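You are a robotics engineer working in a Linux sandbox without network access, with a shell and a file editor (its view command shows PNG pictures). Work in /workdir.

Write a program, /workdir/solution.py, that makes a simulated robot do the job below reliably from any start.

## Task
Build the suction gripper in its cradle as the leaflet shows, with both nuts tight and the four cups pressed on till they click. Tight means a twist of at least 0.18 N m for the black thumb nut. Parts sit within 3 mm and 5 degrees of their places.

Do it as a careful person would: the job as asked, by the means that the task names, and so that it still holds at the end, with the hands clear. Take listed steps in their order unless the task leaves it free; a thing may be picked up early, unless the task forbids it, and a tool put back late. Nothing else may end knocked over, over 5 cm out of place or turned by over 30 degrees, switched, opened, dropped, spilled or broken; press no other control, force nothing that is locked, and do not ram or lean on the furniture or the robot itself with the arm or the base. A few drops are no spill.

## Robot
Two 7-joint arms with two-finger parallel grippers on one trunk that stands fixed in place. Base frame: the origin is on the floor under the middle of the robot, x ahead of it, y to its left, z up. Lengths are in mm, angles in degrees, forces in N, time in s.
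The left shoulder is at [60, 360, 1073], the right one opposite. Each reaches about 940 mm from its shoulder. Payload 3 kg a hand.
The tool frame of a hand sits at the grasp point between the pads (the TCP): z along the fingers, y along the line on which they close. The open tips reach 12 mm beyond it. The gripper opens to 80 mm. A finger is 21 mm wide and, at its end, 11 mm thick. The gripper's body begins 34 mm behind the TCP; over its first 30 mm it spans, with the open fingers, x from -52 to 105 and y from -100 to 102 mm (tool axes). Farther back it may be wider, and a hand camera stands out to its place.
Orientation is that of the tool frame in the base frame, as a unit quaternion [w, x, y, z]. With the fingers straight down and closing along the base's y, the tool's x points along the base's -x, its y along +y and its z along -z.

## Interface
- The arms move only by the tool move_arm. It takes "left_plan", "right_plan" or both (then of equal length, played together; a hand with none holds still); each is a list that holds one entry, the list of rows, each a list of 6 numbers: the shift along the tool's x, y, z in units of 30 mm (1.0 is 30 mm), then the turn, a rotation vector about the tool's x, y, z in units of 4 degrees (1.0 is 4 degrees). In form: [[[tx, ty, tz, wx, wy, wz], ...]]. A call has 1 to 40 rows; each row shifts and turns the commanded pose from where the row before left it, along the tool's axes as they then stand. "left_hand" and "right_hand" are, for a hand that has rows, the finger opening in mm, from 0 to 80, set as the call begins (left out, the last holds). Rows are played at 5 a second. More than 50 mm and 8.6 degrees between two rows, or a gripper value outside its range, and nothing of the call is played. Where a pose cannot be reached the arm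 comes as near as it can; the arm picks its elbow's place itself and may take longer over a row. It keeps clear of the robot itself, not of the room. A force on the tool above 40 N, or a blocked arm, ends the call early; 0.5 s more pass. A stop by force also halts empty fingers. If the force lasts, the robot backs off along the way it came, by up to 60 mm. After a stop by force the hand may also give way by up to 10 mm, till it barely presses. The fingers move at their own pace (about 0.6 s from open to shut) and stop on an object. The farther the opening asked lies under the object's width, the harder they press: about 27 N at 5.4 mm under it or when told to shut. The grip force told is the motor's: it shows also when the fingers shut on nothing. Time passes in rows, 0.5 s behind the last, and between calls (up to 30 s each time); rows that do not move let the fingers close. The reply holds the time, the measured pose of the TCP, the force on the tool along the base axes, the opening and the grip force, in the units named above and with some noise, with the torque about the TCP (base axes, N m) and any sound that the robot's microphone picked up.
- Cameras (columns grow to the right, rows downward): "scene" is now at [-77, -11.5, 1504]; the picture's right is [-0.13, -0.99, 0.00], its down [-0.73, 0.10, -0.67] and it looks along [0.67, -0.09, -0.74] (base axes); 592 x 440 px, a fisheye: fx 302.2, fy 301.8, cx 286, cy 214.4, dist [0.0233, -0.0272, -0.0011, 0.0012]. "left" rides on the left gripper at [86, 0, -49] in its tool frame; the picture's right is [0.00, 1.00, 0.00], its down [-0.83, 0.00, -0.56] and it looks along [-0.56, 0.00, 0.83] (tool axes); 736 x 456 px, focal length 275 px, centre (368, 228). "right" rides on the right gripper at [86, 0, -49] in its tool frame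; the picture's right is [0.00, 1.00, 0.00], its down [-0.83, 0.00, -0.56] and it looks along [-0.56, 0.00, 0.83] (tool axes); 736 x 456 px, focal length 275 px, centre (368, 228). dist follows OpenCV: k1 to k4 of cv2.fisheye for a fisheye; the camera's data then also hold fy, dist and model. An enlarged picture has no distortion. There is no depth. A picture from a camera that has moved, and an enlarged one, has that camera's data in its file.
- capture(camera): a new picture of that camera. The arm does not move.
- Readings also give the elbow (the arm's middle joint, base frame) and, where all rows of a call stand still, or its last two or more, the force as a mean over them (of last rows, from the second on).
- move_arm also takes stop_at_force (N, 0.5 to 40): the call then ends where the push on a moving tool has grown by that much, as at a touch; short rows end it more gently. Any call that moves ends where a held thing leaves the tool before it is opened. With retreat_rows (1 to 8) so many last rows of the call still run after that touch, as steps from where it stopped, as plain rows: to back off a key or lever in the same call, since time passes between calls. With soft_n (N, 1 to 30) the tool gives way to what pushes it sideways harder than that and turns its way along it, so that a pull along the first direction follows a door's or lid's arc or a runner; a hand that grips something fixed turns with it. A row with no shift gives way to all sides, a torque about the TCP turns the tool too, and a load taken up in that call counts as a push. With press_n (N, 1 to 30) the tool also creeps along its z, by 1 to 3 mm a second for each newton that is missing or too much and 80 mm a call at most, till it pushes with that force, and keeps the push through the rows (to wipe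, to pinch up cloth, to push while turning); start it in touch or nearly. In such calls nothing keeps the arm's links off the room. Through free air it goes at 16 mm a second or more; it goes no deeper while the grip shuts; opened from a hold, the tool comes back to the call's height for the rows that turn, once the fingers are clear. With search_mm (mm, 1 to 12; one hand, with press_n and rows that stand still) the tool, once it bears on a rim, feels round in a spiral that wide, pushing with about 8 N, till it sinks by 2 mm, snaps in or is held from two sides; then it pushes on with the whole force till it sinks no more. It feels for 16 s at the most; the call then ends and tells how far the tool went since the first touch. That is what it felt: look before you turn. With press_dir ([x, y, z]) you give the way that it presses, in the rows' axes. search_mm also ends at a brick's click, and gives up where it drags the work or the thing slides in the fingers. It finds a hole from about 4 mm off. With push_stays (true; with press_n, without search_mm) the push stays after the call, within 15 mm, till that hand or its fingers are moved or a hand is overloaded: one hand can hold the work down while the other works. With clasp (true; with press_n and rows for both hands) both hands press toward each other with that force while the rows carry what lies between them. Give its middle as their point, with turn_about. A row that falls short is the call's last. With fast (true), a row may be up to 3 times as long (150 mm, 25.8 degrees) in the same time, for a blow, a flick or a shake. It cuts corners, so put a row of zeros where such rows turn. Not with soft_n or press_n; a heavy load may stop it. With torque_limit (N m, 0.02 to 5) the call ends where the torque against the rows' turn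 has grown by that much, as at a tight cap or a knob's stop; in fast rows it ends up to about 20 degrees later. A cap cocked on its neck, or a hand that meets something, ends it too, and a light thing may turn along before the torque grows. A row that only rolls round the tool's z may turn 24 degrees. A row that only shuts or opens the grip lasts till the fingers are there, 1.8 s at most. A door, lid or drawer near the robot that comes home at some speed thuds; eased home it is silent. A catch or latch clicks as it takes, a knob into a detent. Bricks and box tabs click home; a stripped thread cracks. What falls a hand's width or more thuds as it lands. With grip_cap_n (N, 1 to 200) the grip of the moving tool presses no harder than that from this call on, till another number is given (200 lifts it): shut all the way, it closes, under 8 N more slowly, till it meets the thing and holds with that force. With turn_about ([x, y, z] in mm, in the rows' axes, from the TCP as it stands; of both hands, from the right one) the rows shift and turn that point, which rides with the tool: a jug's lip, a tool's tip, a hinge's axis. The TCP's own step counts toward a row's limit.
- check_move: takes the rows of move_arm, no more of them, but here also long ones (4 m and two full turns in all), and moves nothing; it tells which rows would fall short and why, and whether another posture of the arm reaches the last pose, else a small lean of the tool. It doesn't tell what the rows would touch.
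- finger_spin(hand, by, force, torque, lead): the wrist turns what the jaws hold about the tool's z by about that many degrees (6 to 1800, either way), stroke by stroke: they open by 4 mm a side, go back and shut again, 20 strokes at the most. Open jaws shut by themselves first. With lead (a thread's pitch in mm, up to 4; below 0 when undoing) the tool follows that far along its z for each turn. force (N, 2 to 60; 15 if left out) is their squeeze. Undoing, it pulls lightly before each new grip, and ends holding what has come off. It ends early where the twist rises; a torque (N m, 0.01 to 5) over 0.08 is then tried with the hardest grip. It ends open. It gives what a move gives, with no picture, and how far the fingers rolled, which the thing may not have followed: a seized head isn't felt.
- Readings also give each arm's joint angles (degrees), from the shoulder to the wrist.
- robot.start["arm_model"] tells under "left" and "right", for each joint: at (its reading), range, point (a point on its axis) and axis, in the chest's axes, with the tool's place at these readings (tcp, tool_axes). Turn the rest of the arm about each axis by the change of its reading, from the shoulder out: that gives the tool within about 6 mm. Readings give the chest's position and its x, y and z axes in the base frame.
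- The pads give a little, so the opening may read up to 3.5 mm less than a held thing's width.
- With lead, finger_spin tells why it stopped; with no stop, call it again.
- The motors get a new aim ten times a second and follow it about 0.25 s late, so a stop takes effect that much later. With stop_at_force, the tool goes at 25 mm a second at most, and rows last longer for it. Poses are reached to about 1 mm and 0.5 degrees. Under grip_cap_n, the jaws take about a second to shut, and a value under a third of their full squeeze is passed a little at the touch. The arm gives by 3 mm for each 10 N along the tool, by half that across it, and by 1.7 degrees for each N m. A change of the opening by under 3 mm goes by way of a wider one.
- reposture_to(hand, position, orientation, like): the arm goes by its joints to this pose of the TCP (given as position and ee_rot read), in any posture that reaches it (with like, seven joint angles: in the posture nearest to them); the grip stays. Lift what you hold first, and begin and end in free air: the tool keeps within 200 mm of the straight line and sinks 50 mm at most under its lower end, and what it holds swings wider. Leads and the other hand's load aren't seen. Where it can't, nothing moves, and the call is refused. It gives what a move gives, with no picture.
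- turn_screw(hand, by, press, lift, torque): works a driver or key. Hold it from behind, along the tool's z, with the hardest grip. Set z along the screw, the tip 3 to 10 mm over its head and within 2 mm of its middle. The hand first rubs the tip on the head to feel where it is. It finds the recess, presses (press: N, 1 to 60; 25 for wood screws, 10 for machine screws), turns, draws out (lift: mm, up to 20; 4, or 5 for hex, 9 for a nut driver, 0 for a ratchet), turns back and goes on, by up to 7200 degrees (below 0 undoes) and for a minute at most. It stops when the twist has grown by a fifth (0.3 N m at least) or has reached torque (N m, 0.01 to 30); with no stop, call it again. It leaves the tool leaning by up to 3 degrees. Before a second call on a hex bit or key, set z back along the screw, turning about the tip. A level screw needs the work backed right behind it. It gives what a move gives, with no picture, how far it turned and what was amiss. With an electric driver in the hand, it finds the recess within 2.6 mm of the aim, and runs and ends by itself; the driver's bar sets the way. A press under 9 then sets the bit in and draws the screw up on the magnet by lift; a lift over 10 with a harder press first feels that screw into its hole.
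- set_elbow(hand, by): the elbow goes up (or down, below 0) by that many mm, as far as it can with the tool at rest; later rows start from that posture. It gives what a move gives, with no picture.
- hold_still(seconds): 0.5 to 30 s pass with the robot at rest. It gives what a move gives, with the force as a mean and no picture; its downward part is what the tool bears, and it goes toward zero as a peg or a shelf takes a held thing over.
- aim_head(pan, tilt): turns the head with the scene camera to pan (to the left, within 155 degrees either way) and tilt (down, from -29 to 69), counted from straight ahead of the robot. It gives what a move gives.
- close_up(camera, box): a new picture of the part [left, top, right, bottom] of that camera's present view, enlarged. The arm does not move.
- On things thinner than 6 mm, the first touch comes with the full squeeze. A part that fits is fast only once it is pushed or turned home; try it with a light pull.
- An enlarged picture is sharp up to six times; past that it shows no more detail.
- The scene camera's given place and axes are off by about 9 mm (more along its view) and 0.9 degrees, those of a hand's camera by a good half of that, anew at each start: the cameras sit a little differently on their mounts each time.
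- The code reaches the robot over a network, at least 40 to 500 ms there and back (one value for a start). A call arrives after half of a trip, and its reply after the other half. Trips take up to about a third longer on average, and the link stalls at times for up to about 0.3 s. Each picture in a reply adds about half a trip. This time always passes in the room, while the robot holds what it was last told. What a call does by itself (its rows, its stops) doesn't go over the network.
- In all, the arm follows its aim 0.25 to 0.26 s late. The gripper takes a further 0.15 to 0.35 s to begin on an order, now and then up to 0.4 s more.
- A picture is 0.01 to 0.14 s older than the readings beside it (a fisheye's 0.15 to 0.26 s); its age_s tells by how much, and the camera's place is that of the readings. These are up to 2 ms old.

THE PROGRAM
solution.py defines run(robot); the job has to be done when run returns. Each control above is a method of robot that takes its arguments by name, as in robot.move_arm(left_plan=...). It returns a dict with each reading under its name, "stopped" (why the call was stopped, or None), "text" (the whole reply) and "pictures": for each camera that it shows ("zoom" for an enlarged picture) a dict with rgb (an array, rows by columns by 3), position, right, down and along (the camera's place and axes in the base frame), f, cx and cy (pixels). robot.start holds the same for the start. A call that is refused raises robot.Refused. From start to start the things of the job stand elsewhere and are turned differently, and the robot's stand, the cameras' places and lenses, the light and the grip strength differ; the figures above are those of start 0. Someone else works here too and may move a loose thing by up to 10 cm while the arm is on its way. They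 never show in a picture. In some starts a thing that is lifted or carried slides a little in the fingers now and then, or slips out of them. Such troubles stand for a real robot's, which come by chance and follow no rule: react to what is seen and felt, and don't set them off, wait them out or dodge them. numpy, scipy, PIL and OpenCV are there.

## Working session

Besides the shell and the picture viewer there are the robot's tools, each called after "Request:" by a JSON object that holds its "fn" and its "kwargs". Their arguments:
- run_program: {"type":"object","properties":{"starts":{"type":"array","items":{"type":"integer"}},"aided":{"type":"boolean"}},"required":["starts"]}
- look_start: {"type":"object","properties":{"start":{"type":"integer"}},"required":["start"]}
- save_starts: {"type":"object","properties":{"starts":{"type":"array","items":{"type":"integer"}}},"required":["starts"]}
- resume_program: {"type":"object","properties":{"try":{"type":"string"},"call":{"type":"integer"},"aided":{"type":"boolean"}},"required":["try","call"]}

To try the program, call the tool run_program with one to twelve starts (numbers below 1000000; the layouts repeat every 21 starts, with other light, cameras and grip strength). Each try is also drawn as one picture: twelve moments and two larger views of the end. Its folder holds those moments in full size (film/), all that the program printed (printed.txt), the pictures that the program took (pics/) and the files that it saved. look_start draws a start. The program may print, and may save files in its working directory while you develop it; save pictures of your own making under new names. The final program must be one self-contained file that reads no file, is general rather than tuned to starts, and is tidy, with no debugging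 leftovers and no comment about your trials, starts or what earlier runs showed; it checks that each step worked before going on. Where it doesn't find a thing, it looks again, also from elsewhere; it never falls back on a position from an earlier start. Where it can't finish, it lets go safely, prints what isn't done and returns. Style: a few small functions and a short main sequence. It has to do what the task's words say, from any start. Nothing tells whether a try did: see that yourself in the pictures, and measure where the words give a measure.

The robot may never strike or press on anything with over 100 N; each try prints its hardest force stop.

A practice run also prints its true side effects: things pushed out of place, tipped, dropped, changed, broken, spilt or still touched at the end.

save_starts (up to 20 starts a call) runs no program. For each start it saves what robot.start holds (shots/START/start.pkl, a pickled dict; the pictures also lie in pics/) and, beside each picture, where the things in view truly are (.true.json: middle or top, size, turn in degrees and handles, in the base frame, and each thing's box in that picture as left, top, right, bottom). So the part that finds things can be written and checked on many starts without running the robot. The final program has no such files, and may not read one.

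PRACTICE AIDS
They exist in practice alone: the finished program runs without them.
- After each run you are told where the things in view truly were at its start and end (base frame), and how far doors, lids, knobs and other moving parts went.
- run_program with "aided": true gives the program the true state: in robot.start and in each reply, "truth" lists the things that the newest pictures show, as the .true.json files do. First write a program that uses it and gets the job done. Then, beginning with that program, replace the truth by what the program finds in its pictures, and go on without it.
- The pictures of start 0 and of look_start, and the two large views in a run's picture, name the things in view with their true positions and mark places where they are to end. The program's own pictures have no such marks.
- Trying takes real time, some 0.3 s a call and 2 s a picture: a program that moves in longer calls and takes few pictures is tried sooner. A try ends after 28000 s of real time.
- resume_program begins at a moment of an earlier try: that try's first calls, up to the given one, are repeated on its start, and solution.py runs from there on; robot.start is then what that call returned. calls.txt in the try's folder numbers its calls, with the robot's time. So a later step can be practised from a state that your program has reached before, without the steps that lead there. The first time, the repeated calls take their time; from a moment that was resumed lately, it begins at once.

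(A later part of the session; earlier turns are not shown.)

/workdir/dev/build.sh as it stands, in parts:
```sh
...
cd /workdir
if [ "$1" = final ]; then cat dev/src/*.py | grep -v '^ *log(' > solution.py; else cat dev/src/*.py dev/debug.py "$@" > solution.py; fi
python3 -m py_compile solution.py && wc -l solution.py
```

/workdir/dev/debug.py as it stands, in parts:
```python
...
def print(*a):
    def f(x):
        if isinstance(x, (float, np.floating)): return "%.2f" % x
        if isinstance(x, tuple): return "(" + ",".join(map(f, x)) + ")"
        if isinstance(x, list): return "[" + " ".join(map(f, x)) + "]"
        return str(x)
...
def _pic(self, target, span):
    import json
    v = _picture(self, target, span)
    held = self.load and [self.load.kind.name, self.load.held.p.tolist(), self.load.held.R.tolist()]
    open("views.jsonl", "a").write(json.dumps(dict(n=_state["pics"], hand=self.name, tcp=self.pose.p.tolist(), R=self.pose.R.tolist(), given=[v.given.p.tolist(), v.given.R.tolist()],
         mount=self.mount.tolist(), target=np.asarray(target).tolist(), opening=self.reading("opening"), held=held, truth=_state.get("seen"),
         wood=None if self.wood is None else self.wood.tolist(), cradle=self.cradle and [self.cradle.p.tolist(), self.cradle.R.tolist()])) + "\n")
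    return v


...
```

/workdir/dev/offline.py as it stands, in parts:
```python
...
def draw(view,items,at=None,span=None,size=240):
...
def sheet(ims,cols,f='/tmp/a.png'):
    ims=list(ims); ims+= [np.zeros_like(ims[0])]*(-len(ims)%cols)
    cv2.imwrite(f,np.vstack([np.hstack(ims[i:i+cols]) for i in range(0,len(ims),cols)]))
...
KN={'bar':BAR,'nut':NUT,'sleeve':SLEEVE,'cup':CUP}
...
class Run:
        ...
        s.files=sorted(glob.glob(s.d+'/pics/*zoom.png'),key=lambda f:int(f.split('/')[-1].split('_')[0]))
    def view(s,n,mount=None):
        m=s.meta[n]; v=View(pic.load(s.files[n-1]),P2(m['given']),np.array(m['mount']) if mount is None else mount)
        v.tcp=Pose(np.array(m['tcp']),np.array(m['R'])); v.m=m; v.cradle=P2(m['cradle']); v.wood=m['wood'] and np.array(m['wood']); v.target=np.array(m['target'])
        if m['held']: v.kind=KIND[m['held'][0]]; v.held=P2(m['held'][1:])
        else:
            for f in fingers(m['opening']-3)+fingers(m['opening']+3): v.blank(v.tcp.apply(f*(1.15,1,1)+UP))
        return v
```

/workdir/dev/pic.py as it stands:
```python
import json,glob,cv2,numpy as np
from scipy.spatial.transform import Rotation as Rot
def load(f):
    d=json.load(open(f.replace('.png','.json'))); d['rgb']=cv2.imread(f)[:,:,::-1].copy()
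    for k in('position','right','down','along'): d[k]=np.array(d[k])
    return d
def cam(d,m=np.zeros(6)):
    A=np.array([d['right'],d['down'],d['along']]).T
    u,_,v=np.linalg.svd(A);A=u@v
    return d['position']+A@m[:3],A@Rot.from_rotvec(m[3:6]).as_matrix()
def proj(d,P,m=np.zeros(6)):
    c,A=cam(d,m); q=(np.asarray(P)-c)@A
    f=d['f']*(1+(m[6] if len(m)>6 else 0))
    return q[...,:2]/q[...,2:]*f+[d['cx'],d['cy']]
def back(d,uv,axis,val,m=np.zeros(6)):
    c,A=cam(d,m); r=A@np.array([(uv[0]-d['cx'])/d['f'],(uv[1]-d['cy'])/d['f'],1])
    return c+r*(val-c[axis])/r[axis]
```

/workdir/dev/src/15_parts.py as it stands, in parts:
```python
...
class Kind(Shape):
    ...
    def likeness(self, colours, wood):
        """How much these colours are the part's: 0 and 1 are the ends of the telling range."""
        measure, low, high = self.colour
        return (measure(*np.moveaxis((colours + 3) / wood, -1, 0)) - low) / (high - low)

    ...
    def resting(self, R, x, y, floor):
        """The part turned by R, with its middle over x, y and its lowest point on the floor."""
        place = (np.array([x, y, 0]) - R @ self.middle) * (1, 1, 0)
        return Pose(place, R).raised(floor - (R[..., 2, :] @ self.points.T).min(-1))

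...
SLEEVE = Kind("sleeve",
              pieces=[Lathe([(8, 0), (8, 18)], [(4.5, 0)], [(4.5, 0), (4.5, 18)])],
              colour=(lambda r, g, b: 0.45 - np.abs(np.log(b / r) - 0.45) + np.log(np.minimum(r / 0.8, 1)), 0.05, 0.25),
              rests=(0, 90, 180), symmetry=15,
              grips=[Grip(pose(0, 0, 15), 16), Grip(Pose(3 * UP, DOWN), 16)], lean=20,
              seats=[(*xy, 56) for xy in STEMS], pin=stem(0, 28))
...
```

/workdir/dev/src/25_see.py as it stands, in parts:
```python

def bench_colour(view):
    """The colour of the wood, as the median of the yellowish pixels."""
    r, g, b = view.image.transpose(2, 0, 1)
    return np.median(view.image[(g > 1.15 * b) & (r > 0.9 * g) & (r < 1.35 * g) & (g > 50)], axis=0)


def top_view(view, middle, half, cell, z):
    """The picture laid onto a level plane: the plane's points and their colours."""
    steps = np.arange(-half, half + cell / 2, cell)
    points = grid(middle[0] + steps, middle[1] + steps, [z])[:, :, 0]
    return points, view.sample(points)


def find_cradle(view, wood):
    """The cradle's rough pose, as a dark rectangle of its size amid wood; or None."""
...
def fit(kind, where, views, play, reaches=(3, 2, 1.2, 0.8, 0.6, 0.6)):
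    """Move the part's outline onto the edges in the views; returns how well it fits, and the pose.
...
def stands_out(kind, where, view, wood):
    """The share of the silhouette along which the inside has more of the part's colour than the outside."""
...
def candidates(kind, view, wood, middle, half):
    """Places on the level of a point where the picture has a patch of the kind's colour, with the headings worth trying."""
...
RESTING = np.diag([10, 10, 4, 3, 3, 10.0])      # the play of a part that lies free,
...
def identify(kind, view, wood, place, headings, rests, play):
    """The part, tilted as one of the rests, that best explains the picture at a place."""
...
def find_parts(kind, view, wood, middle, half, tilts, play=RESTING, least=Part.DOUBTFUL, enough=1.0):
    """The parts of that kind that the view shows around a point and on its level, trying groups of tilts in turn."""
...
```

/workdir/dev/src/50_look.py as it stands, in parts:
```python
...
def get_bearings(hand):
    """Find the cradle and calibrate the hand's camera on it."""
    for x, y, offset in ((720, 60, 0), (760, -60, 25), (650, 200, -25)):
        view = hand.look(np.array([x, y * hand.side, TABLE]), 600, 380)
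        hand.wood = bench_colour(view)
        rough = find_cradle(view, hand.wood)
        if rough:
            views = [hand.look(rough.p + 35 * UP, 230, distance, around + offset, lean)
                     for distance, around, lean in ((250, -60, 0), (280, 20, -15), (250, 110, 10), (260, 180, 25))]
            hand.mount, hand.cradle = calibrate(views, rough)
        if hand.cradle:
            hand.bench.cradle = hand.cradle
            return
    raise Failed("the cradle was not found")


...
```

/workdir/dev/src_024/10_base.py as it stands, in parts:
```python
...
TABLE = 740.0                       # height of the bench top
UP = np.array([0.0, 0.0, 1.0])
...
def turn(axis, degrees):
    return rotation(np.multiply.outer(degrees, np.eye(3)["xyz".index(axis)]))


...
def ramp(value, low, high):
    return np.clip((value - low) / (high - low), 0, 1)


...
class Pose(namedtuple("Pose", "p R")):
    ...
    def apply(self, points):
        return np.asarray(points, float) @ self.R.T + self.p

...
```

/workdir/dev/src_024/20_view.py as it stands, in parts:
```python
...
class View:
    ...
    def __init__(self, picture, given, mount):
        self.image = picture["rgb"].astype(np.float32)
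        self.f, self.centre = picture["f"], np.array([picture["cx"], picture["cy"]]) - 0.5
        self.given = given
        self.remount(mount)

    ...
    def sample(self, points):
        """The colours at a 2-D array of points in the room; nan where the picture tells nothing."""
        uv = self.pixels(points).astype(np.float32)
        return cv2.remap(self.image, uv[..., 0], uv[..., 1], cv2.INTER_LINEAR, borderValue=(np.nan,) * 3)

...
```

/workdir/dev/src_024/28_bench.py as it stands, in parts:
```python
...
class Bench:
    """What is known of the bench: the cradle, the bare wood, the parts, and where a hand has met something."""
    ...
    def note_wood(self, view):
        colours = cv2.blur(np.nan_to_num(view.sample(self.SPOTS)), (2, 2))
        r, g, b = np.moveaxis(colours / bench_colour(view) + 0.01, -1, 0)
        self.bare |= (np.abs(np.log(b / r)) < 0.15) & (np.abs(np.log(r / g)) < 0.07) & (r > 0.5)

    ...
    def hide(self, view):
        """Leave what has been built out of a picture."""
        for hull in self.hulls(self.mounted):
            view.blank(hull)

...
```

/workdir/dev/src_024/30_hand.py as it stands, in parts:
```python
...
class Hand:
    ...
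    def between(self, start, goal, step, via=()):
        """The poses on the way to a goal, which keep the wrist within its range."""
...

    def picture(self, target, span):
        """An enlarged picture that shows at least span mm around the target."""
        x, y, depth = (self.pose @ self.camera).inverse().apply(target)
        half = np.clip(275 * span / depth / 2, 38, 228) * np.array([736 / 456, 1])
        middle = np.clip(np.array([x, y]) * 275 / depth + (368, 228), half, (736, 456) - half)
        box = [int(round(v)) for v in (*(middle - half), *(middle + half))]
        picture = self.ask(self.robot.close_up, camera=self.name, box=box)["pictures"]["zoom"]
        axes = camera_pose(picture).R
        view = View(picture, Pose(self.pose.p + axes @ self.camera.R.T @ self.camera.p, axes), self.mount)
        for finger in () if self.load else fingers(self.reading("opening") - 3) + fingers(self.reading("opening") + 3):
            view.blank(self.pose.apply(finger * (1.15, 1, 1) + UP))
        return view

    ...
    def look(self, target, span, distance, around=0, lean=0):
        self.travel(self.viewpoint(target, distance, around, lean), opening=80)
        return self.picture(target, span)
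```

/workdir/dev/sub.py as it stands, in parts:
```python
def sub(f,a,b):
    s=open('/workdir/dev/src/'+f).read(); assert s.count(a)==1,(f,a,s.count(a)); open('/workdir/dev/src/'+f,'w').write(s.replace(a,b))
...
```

```bash
cd /workdir; cat > /tmp/w.py <<'E'
exec(open('/workdir/dev/offline.py').read())
r=Run('025_start82')
ims=[]
views=[r.view(n) for n in (198,199,200)]
best=max((fit(SLEEVE,SLEEVE.resting(turn('z',h)@turn('x',90),538,-48,740),views,RESTING) for h in range(0,180,10)),key=lambda f:f[0]); print(best[0],best[1].apply(SLEEVE.middle),best[1].R[:,2])
for n in (198,200):
    v=r.view(n); foot=np.r_[v.target[:2],740]
    ims.append(draw(v,[(SLEEVE,best[1],'true %.2f %.2f'%(fit(SLEEVE,best[1],[v],RESTING)[0],stands_out(SLEEVE,best[1],v,v.wood)))],np.array([538,-48,748.]),50,300))
    for place,h in candidates(SLEEVE,v,v.wood,foot,10):
        for rests in ([90],range(15,90,15)):
            p=identify(SLEEVE,v,v.wood,(*place,742),h,rests,RESTING)
            ims.append(draw(v,[(SLEEVE,p.pose,'%.2f'%p.score)],np.array([538,-48,748.]),50,300))
sheet(ims,3)
E
OMP_NUM_THREADS=1 python3 /tmp/w.py
```

```text
0.6497061168711782 [538.18 -47.89 747.14] [-0.08 -1.   -0.  ]
```

View /tmp/a.png

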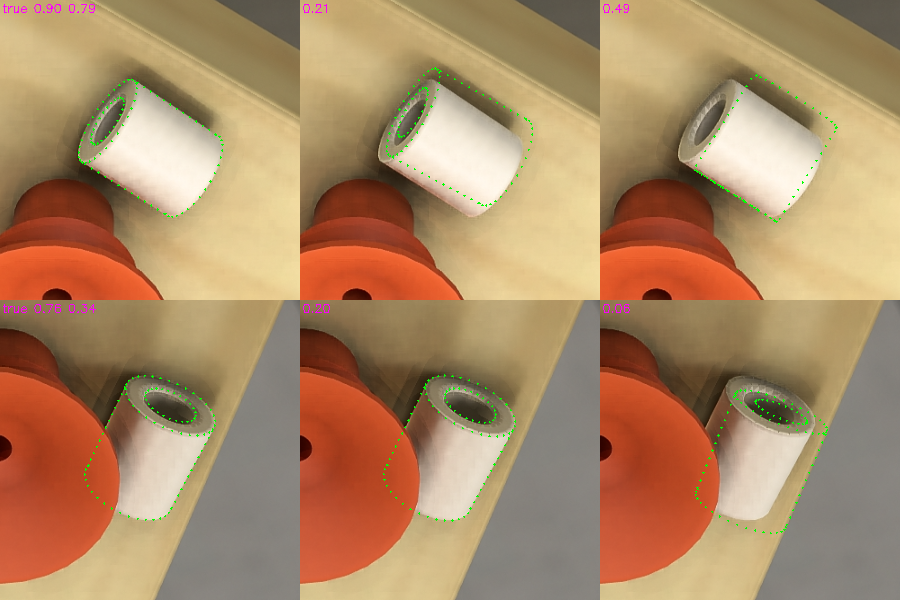

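```bash
cd /workdir; for s in 80 86 87; do echo "== $s"; sed -E 's/\[w[0-9]+ r[0-9]+ u[0-9]+\] //; s/ c[0-9]+ / /' runs/025_start$s/log.txt | grep -E "CHAOS|locate|RESURV|moved\.|left the tool" | awk '$1>440' | sed 's/RESURVEY.*/RESURVEY/' | grep -B3 -A4 RESURVEY| cut -c1-120; done
```

```text
== 80
1436 p135 locate sleeve 0 3 None None T:eve 587,47,749 t0
1463 p138 CHAOS drop sleeve 11 25 [-123.01  -42.07   97.89]
1498 p144 locate sleeve 0.86 2 [591.57  40.48 747.98] 1.03 T:eve 591,41,749 t0
1672 p162 RESURVEY
1768 p182 locate sleeve 0.82 2 [640.64 335.71 747.01] 89.37 T:eve 641,336,747 t90
1804 p185 locate sleeve 0.86 2 [635.71 303.68 748.32] 0.86 T:eve 636,304,749 t180
== 86
1726 p159 locate sleeve 0.85 2 [598.56  43.24 748.32] 179.69 T:eve 611,28,749 t0
1750 p162 locate sleeve 0.28 3 [758.56 171.25 758.17] 127.12 T:eve 785,205,757 t0
1773 p165 locate sleeve 0 3 None None T:eve 599,43,749 t0
1901 p177 RESURVEY
2011 p197 locate sleeve 0.71 2 [611.41  27.68 748.52] 178.74 T:eve 611,28,749 t0
2039 p200 locate sleeve 0 3 None None T:eve 774,19,805 t0
2097 p206 RESURVEY
2210 p226 locate sleeve 0.91 2 [784.53 205.26 756.37] 179.47 T:eve 785,205,757 t0
2251 p229 locate sleeve 0.83 2 [635.66 159.01 748.46] 179.07 T:eve 636,159,749 t0
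2505 p250 CHAOS drop cup 23 82 [-132.81 -153.31   27.42]
2543 p256 locate cup 0.88 2 [ 581.19 -212.91  756.05] 0.70 T:cup 581,-213,756 t0
== 87
 941 p98 CHAOS drop cup bar 45 51 [  5.41 101.81  77.04]
 979 p104 locate cup bar 0.73 2 [707.37 161.79 749.9 ] 90.49 T:bar 707,162,751 t90
1006 p105 CHAOS drop cup bar 12 19 [-50.72 183.98  37.19]
1088 p113 RESURVEY
1188 p133 locate cup bar 0.77 2 [657.17 197.94 759.48] 0.04 T:bar 657,198,760 t0
1910 p169 RESURVEY
2003 p189 locate sleeve 0.85 2 [609.34 152.19 748.21] 179.25 T:eve 609,152,749 t0
```

```bash
cd /workdir; sed -E 's/\[w[0-9]+ r[0-9]+ u[0-9]+\] //; s/ c[0-9]+ / /' runs/025_start86/log.txt | grep -E "sleeve|RESURV" | grep -v "on_pin" | cut -c1-210
```

```text
 315 p42 locate sleeve 0.90 2 [598.83  43.28 748.55] 0.60 T:eve 599,43,749 t0
 352 p46 locate sleeve 0.89 2 [828.27 194.52 756.54] 179.72 T:eve 828,194,757 t0
 370 p48 locate sleeve 0.87 2 [600.12 193.75 748.36] 0.55 T:eve 600,194,749 t0
 414 p53 locate sleeve 0.39 3 [836.48 241.83 742.38] 93.17 T:eve 828,194,757 t0
 439 p56 locate sleeve 0.36 3 [751.51 241.85 743.4 ] 91.67 T:eve 785,205,757 t0
 824 p98 locate sleeve 0 3 None None T:eve 599,43,749 t0
 845 p101 locate sleeve 0.23 3 [833.68 159.22 745.59] 52.92 T:eve 828,194,757 t0
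1380 p116 PLAN sleeve left (-60,78,56) from 600,193 t0 e7 lean0 roll2 slack225 open34
1412 p119 CHAOS drop sleeve 31 40 [-102.23   86.38  101.86]
1413 p119 Trying again: the sleeve has left the fingers.
1452 p125 locate sleeve 0.87 2 [598.59  43.24 748.66] 179.48 T:eve 611,28,749 t0
1476 p128 locate sleeve 0 3 None None T:eve 599,43,749 t0
1500 p131 locate sleeve 0 3 None None T:cup 561,-111,756 t0
1507 p131 PLAN sleeve left (-60,78,56) from 828,194 t0 e17 lean0 roll-32 slack9 open34
1538 p134 CHAOS drop sleeve 36 56 [-65.8  153.82  99.76]
1540 p134 Trying again: the sleeve has left the fingers.
1579 p140 locate sleeve 0.86 2 [598.57  43.27 748.28] 179.76 T:eve 611,28,749 t0
1597 p142 locate sleeve 0.82 2 [647.34  95.38 748.31] 0.20 T:eve 647,95,749 t0
1620 p145 locate sleeve 0 3 None None T:eve 599,43,749 t0
1639 p148 locate sleeve 0.19 3 [757.63 162.09 752.58] 103.50 T:eve 785,205,757 t0
1639 p148 PLAN sleeve left (-60,78,56) from 647,95 t0 e15 lean0 roll-5 slack147 open34
1671 p151 CHAOS drop sleeve 13 29 [-75.   133.65  99.87]
1672 p151 Trying again: the sleeve has left the fingers.
1711 p157 locate sleeve 0.86 2 [637.66  74.43 748.39] 0.64 T:eve 638,74,749 t0
1726 p159 locate sleeve 0.85 2 [598.56  43.24 748.32] 179.69 T:eve 611,28,749 t0
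1750 p162 locate sleeve 0.28 3 [758.56 171.25 758.17] 127.12 T:eve 785,205,757 t0
1773 p165 locate sleeve 0 3 None None T:eve 599,43,749 t0
1780 p165 PLAN sleeve right (-60,78,56) from 598,43 t0 e18 lean0 roll68 slack119 open34
1842 p171 PLAN sleeve left (60,78,56) from 637,74 t0 e38 lean9 roll-3 slack167 open34
1901 p177 RESURVEY [(cup,[675 -405],1.00,0) (cup,[561 -366],1.00,0) (cup,[842 -229],1.00,0) (cup,[561 -111],1.00,0)]
2011 p197 locate sleeve 0.71 2 [611.41  27.68 748.52] 178.74 T:eve 611,28,749 t0
2039 p200 locate sleeve 0 3 None None T:eve 774,19,805 t0
2039 p200 PLAN sleeve right (-60,-78,56) from 611,27 t0 e52 lean20 roll99 slack163 open34
2097 p206 RESURVEY [(cup,[675 -405],1.00,0) (cup,[561 -366],1.00,0) (cup,[842 -229],1.00,0) (cup,[561 -111],1.00,0)]
2210 p226 locate sleeve 0.91 2 [784.53 205.26 756.37] 179.47 T:eve 785,205,757 t0
2210 p226 PLAN sleeve left [636. 160.] from 784,205 t0 e10 lean0 roll-17 slack54 open34
2251 p229 locate sleeve 0.83 2 [635.66 159.01 748.46] 179.07 T:eve 636,159,749 t0
2261 p229 PLAN sleeve right (60,-78,56) from 635,159 t0 e15 lean0 roll2 slack19 open34
```

```bash
cd /workdir; cat > dev/recall.py <<'E'
# per-view recall in the first survey: dev/recall.py kind half(0/1)
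exec(open('/workdir/dev/offline.py').read())
import os
kind=KN[sys.argv[1]]; out=[]
names=sorted(os.path.basename(d) for d in glob.glob('/workdir/runs/02[2-9]_*'))[int(sys.argv[2])::2]
for name in names:
    r=Run(name)
    for n in list(range(6,15))+list(range(20,29)):
        m=r.meta[n]; T=[t for t in m['truth'] or [] if t['name'].split()[-1]==sys.argv[1]]
        if not T: continue
        near=[t for t in T if np.abs(np.subtract(t['centre'],m['target']))[:2].max()<115]
        if not near: continue
        v=r.view(n); b=Bench(); b.cradle=v.cradle; b.hide(v)
        found=list(find_parts(kind,v,v.wood,v.target,110,(kind.rests[:1],kind.rests[1:]),least=0,enough=.6))
        for t in near:
            c=np.array(t['centre']); hidden=np.isnan(v.sample(c[None,None])).any()
            s=max([p.score for p in found if np.linalg.norm((p.middle-c)[:2])<12],default=-1)
            out.append((name,n,c.tolist(),t['tilt'],float(s),bool(hidden)))
pickle.dump(out,open(f'/tmp/recall_{sys.argv[1]}{sys.argv[2]}.pkl','wb'))
E
export OMP_NUM_THREADS=1; time (python3 dev/recall.py sleeve 0 & python3 dev/recall.py sleeve 1; wait)
cat > dev/recall2.py <<'E'
exec(open('/workdir/dev/offline.py').read())
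R=sum((pickle.load(open(f'/tmp/recall_{sys.argv[1]}{i}.pkl','rb')) for i in (0,1)),[])
best={}
for name,n,c,t,s,h in R:
    k=(name,round(c[0]/8),round(c[1]/8)); 
    if k not in best or s>best[k][4]: best[k]=(name,n,c,t,s,h)
for lab,sel in (('table',lambda x:x[2][2]<753),('plate',lambda x:x[2][2]>=753)):
    S=np.array([x[4] for x in R if sel(x) and not x[5]]); B=np.array([x[4] for x in best.values() if sel(x)])
    print(lab,'views',len(S),np.histogram(S,[-2,0,.15,.25,.35,.5,1])[0],'best',len(B),np.histogram(B,[-2,0,.15,.25,.35,.5,1])[0], 'hidden',sum(x[5] for x in R if sel(x)))
bad=sorted([x for x in R if not x[5] and x[4]<.3],key=lambda x:x[4])
print(len(bad)); ims=[]
for name,n,c,t,s,h in bad[::max(1,len(bad)//32)][:32]:
    v=Run(name).view(n); im=draw(v,[],np.array(c),70,170); cv2.putText(im,f'{name[9:]} {n} {s:.2f}',(2,12),0,.4,(255,0,255),1); ims.append(im)
sheet(ims,8)
E
python3 dev/recall2.py sleeve
```

```text
table views 285 [  0   0   2   4  44 235] best 161 [  0   0   0   1  12 148] hidden 1
plate views 46 [ 4  0  0  1  8 33] best 23 [ 1  0  0  0  1 21] hidden 0
6
real	1m43.379s
user	3m20.699s
sys	0m0.479s
```

View /tmp/a.png

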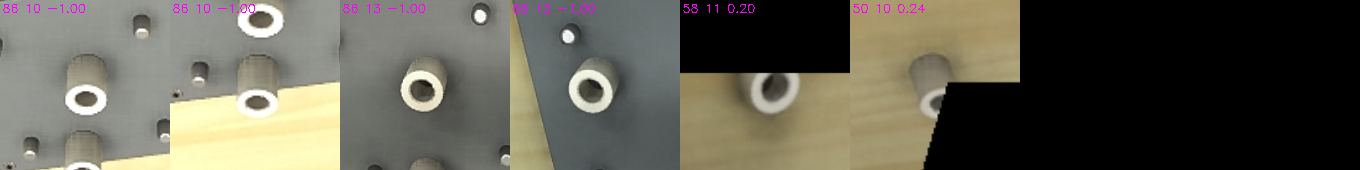

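```bash
cd /workdir; cat > /tmp/w.py <<'E'
exec(open('/workdir/dev/offline.py').read())
R=sum((pickle.load(open(f'/tmp/recall_sleeve{i}.pkl','rb')) for i in (0,1)),[])
ims=[]
sel=[x for x in R if x[2][2]>=753]; sel.sort(key=lambda x:x[4])
for name,n,c,t,s,h in sel[:10]:
    v=Run(name).view(n); c=np.array(c)
    ring=(c+9*UP+6.3*turn('z',np.arange(0,360,30))[:,:,0])[None]; pl=(c-9*UP+16*turn('z',np.arange(0,360,30))[:,:,0])[None]
    a,b=np.nanmedian(v.sample(ring)[0],0),np.nanmedian(v.sample(pl)[0],0); w=bench_colour(v)
    print(name[9:],n,round(s,2),'wood',v.wood,w,'ring',a.round(),'plate',b.round(),'like',*[np.round([SLEEVE.likeness(x,ww) for x in (a,b)],1) for ww in (v.wood,w)])
    p,col=top_view(v,c,40,2,751); 
    ims.append(np.vstack([cv2.resize(x,(150,150),interpolation=0) for x in (np.nan_to_num(col).astype(np.uint8)[...,::-1],*[(np.nan_to_num(ramp(SLEEVE.likeness(col,ww),0,1))*255).astype(np.uint8)[...,None].repeat(3,2) for ww in (v.wood,w)])]))
sheet(ims,10)
E
OMP_NUM_THREADS=1 python3 /tmp/w.py
```

```text
86 10 -1.0 wood [197. 178. 123.] [251. 234. 167.] ring [255. 255. 253.] plate [139. 143. 136.] like [1.9 1.5] [ 1.8 -0.1]
86 10 -1.0 wood [197. 178. 123.] [251. 234. 167.] ring [255. 255. 248.] plate [139. 141. 134.] like [2.  1.4] [ 1.7 -0.1]
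86 13 -1.0 wood [197. 178. 123.] [234. 216. 152.] ring [238. 233. 209.] plate [106. 108. 102.] like [1.5 0.1] [ 1.3 -1. ]
88 13 -1.0 wood [150. 142. 100.] [194. 184. 132.] ring [235. 238. 219.] plate [90. 97. 97.] like [1.4 0.6] [ 1.3 -0.6]
46 10 0.3 wood [193. 186. 133.] [200. 194. 137.] ring [243. 250. 234.] plate [101. 114. 112.] like [ 1.4 -0.1] [ 1.5 -0.3]
58 10 0.37 wood [182. 166. 120.] [179. 165. 119.] ring [222. 219. 205.] plate [90. 95. 99.] like [ 1.4 -0.5] [ 1.4 -0.4]
58 13 0.39 wood [182. 166. 120.] [158. 146. 106.] ring [143. 141. 130.] plate [53. 57. 58.] like [ 1.4 -3. ] [ 1.3 -2.2]
77 11 0.41 wood [191. 175. 120.] [192. 178. 125.] ring [245. 242. 223.] plate [115. 106.  77.] like [ 1.6 -1.2] [ 1.4 -1.4]
80 10 0.44 wood [219. 195. 146.] [218. 196. 148.] ring [255. 247. 239.] plate [112. 116. 122.] like [ 1.5 -0.3] [ 1.4 -0.2]
48 6 0.44 wood [196. 176. 121.] [213. 190. 130.] ring [254. 248. 223.] plate [60. 61. 58.] like [ 1.5 -2.6] [ 1.6 -3.1]
```

View /tmp/a.png

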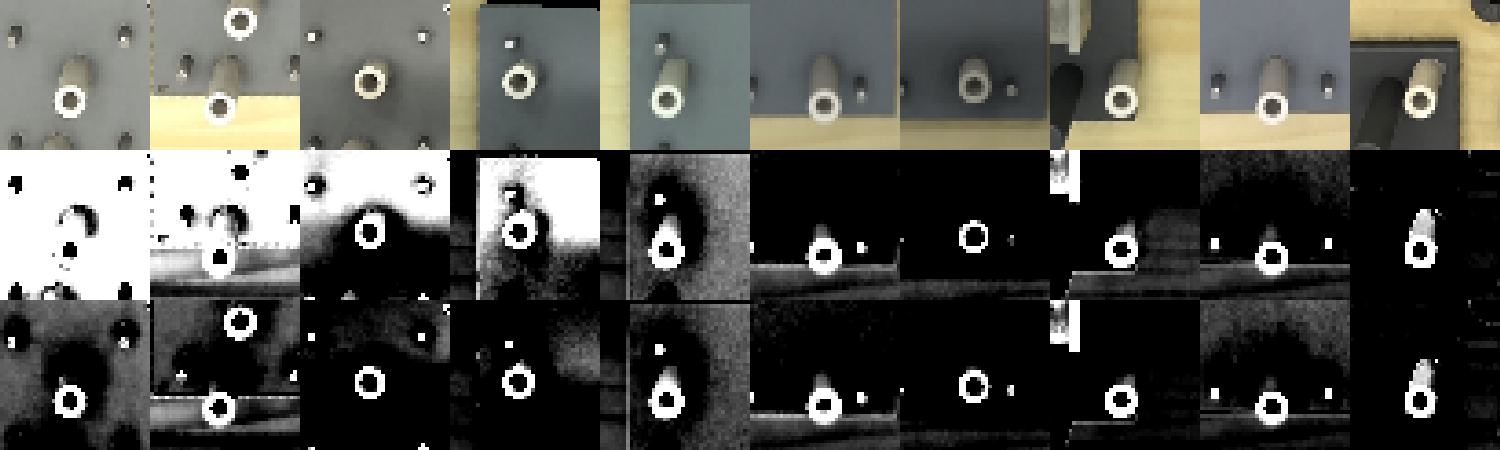

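```bash
cd /workdir; export OMP_NUM_THREADS=1; for k in nut cup bar; do (python3 dev/recall.py $k 0 & python3 dev/recall.py $k 1; wait); python3 dev/recall2.py $k 2>&1 | head -3; done; grep -n "wood" dev/src/*.py | grep -v '"""' | cut -c1-190
```

```text
table views 172 [  0   0   3   3   2 164] best 92 [ 0  0  0  0  0 92] hidden 2
plate views 0 [0 0 0 0 0 0] best 0 [0 0 0 0 0 0] hidden 0
4
table views 0 [0 0 0 0 0 0] best 0 [0 0 0 0 0 0] hidden 0
plate views 325 [ 15   0   0   2   9 299] best 184 [  0   0   0   0   3 181] hidden 6
15
table views 0 [0 0 0 0 0 0] best 0 [0 0 0 0 0 0] hidden 0
plate views 236 [ 14   0   0   2  19 201] best 92 [ 0  0  0  0  0 92] hidden 8
14
dev/src/10_base.py:6:that lies over, or that no hand can bring to its place in one go, is first stood on bare wood.
dev/src/15_parts.py:103:    def likeness(self, colours, wood):
dev/src/15_parts.py:106:        return (measure(*np.moveaxis((colours + 3) / wood, -1, 0)) - low) / (high - low)
dev/src/25_see.py:15:def find_cradle(view, wood):
dev/src/25_see.py:18:    dark = np.nan_to_num(ramp((colours / wood)[..., 0], 0.7, 0.45) - 0.5).astype(np.float32)
dev/src/25_see.py:153:def stands_out(kind, where, view, wood):
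dev/src/25_see.py:159:    like = kind.likeness(view.sample(sides), wood)
dev/src/25_see.py:165:def candidates(kind, view, wood, middle, half):
dev/src/25_see.py:169:    like = np.nan_to_num(ramp(kind.likeness(colours, wood), 0, 1)).astype(np.float32)
dev/src/25_see.py:190:def identify(kind, view, wood, place, headings, rests, play):
dev/src/25_see.py:196:        score *= stands_out(kind, where, view, wood)
dev/src/25_see.py:200:def find_parts(kind, view, wood, middle, half, tilts, play=RESTING, least=Part.DOUBTFUL, enough=1.0):
dev/src/25_see.py:202:    for place, headings in candidates(kind, view, wood, middle, half):
dev/src/25_see.py:204:            part = identify(kind, view, wood, (*place, middle[2] + 2), headings, rests, play)
dev/src/28_bench.py:18:    def note_wood(self, view):
dev/src/30_hand.py:32:        self.mount, self.cradle, self.wood = np.zeros(6), None, None
dev/src/50_look.py:9:        hand.wood = bench_colour(view)
dev/src/50_look.py:10:        rough = find_cradle(view, hand.wood)
dev/src/50_look.py:26:    bench.note_wood(view)
dev/src/50_look.py:29:             for part in find_parts(kind, view, hand.wood, target, 110, (kind.rests[:1], kind.rests[1:]),
dev/src/50_look.py:65:            for view in views for seen in find_parts(kind, view, hand.wood, foot, 10, tilts, play)]
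```

```bash
cd /workdir; python3 - <<'E'
import sys,re; sys.path.insert(0,'dev')
from sub import sub, between
between('25_see.py','def bench_colour(view):','def top_view','''def wood_pixels(view):
    r, g, b = view.image.transpose(2, 0, 1)
    return view.image[(g > 1.15 * b) & (r > 0.9 * g) & (r < 1.35 * g) & (g > 50)]


''')
s=open('dev/src/25_see.py').read()
s=s.replace('def find_cradle(view, wood)','def find_cradle(view)').replace('(colours / wood)','(colours / view.wood)')
s=s.replace('kind.likeness(view.sample(sides), wood)','kind.likeness(view.sample(sides) / view.wood)').replace('kind.likeness(colours, wood)','kind.likeness(colours / view.wood)').replace('view, wood','view')
open('dev/src/25_see.py','w').write(s)
sub('15_parts.py','''    def likeness(self, colours, wood):
        """How much these colours are the part's: 0 and 1 are the ends of the telling range."""''','''    def likeness(self, colours):
        """How much these colours, relative to the wood's, are the part's: 0 and 1 are the ends of the telling range."""''')
sub('15_parts.py','(colours + 3) / wood','colours + 0.018')
sub('28_bench.py','colours / bench_colour(view) + 0.01','colours / view.wood + 0.01')
sub('30_hand.py','self.mount, self.cradle, self.wood = np.zeros(6), None, None','self.mount, self.cradle, self.woods = np.zeros(6), None, []')
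sub('30_hand.py','''        for finger in () if self.load''','''        view.wood = self.wood_near(target, view)
        for finger in () if self.load''')
sub('30_hand.py','''    def picture(self, target, span):''','''    def wood_near(self, target, view):
        """The colour of the wood in this view or, if it shows too little, in the nearest one that did."""
        wood = wood_pixels(view)
        if wood.size > view.image.size / 4 or not self.woods:
            self.woods.insert(0, (target, np.median(wood, axis=0)))
        return min(self.woods, key=lambda seen: np.linalg.norm(seen[0] - target))[1]

    def picture(self, target, span):''')
sub('20_view.py','''        self.given = given
''','''        self.given, self.wood = given, None
''')
s=open('dev/src/50_look.py').read()
s=s.replace('''        view = hand.look(np.array([x, y * hand.side, TABLE]), 600, 380)
        hand.wood = bench_colour(view)
        rough = find_cradle(view, hand.wood)
''','''        rough = find_cradle(hand.look(np.array([x, y * hand.side, TABLE]), 600, 380))
''').replace('view, hand.wood,','view,')
open('dev/src/50_look.py','w').write(s)
s=open('dev/debug.py').read().replace('wood=None if self.wood is None else self.wood.tolist()','wood=v.wood.tolist()'); open('dev/debug.py','w').write(s)
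s=open('dev/offline.py').read()
s=s.replace("        if m['held']: v.kind","""        if int(s.d.split('/')[-1][:3])<26:
            w=wood_pixels(v)
            if w.size>v.image.size/4 or n in (1,15): v.wood=np.median(w,0); v.own=True
            elif not plain:
                for k in sorted([k for k in s.meta if k<n and s.meta[k]['hand']==m['hand']],key=lambda k:(np.linalg.norm(np.subtract(s.meta[k]['target'],m['target'])),-k)):
                    u=s.view(k,plain=True)
                    if hasattr(u,'own'): v.wood=u.wood; break
        if m['held']: v.kind""").replace('mount=None):','mount=None,plain=False):')
open('dev/offline.py','w').write(s)
s=open('dev/recall.py').read().replace('v,v.wood,','v,'); open('dev/recall.py','w').write(s)
E
export OMP_NUM_THREADS=1; for k in sleeve nut cup bar; do (python3 dev/recall.py $k 0 & python3 dev/recall.py $k 1; wait); python3 dev/recall2.py $k 2>&1 | head -3; done
```

```text
table views 285 [  1   0   2   6  90 186] best 161 [  0   0   0   1  21 139] hidden 1
plate views 46 [ 0  0  0  2 14 30] best 23 [ 0  0  0  0  1 22] hidden 0
4
table views 172 [  0   0   3   3   2 164] best 92 [ 0  0  0  0  0 92] hidden 2
plate views 0 [0 0 0 0 0 0] best 0 [0 0 0 0 0 0] hidden 0
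4
table views 0 [0 0 0 0 0 0] best 0 [0 0 0 0 0 0] hidden 0
plate views 325 [ 15   0   0   2   9 299] best 184 [  0   0   0   0   3 181] hidden 6
15
table views 0 [0 0 0 0 0 0] best 0 [0 0 0 0 0 0] hidden 0
plate views 236 [ 13   0   0   2  21 200] best 92 [ 0  0  0  0  0 92] hidden 8
13
```

```bash
cd /workdir && wc -l dev/src/*.py && cat dev/build.sh
```

```text
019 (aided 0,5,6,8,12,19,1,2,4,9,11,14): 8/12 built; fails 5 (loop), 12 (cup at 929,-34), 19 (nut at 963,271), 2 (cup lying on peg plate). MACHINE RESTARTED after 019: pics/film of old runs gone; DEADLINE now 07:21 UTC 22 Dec
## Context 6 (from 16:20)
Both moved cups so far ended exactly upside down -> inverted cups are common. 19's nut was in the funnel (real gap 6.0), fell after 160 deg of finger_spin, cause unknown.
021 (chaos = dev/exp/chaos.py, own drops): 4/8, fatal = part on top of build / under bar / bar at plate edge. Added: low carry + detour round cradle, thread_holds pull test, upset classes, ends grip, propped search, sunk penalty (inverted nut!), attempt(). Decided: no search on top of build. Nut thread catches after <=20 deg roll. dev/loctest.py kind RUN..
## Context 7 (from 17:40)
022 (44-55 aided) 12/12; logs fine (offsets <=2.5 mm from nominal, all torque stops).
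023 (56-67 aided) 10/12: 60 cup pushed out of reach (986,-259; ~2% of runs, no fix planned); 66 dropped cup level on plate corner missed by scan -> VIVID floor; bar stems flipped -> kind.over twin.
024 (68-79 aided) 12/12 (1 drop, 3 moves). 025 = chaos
  117 dev/src/10_base.py
  180 dev/src/15_parts.py
   34 dev/src/20_view.py
  219 dev/src/25_see.py
   85 dev/src/28_bench.py
  206 dev/src/30_hand.py
  158 dev/src/40_plan.py
  128 dev/src/50_look.py
  290 dev/src/60_steps.py
 1417 total
#!/bin/sh
# debug build: dev/build.sh [extra files]; final build: dev/build.sh final
cd /workdir
if [ "$1" = final ]; then cat dev/src/*.py | grep -v '^ *log(' > solution.py; else cat dev/src/*.py dev/debug.py "$@" > solution.py; fi
python3 -m py_compile solution.py && wc -l solution.py
```

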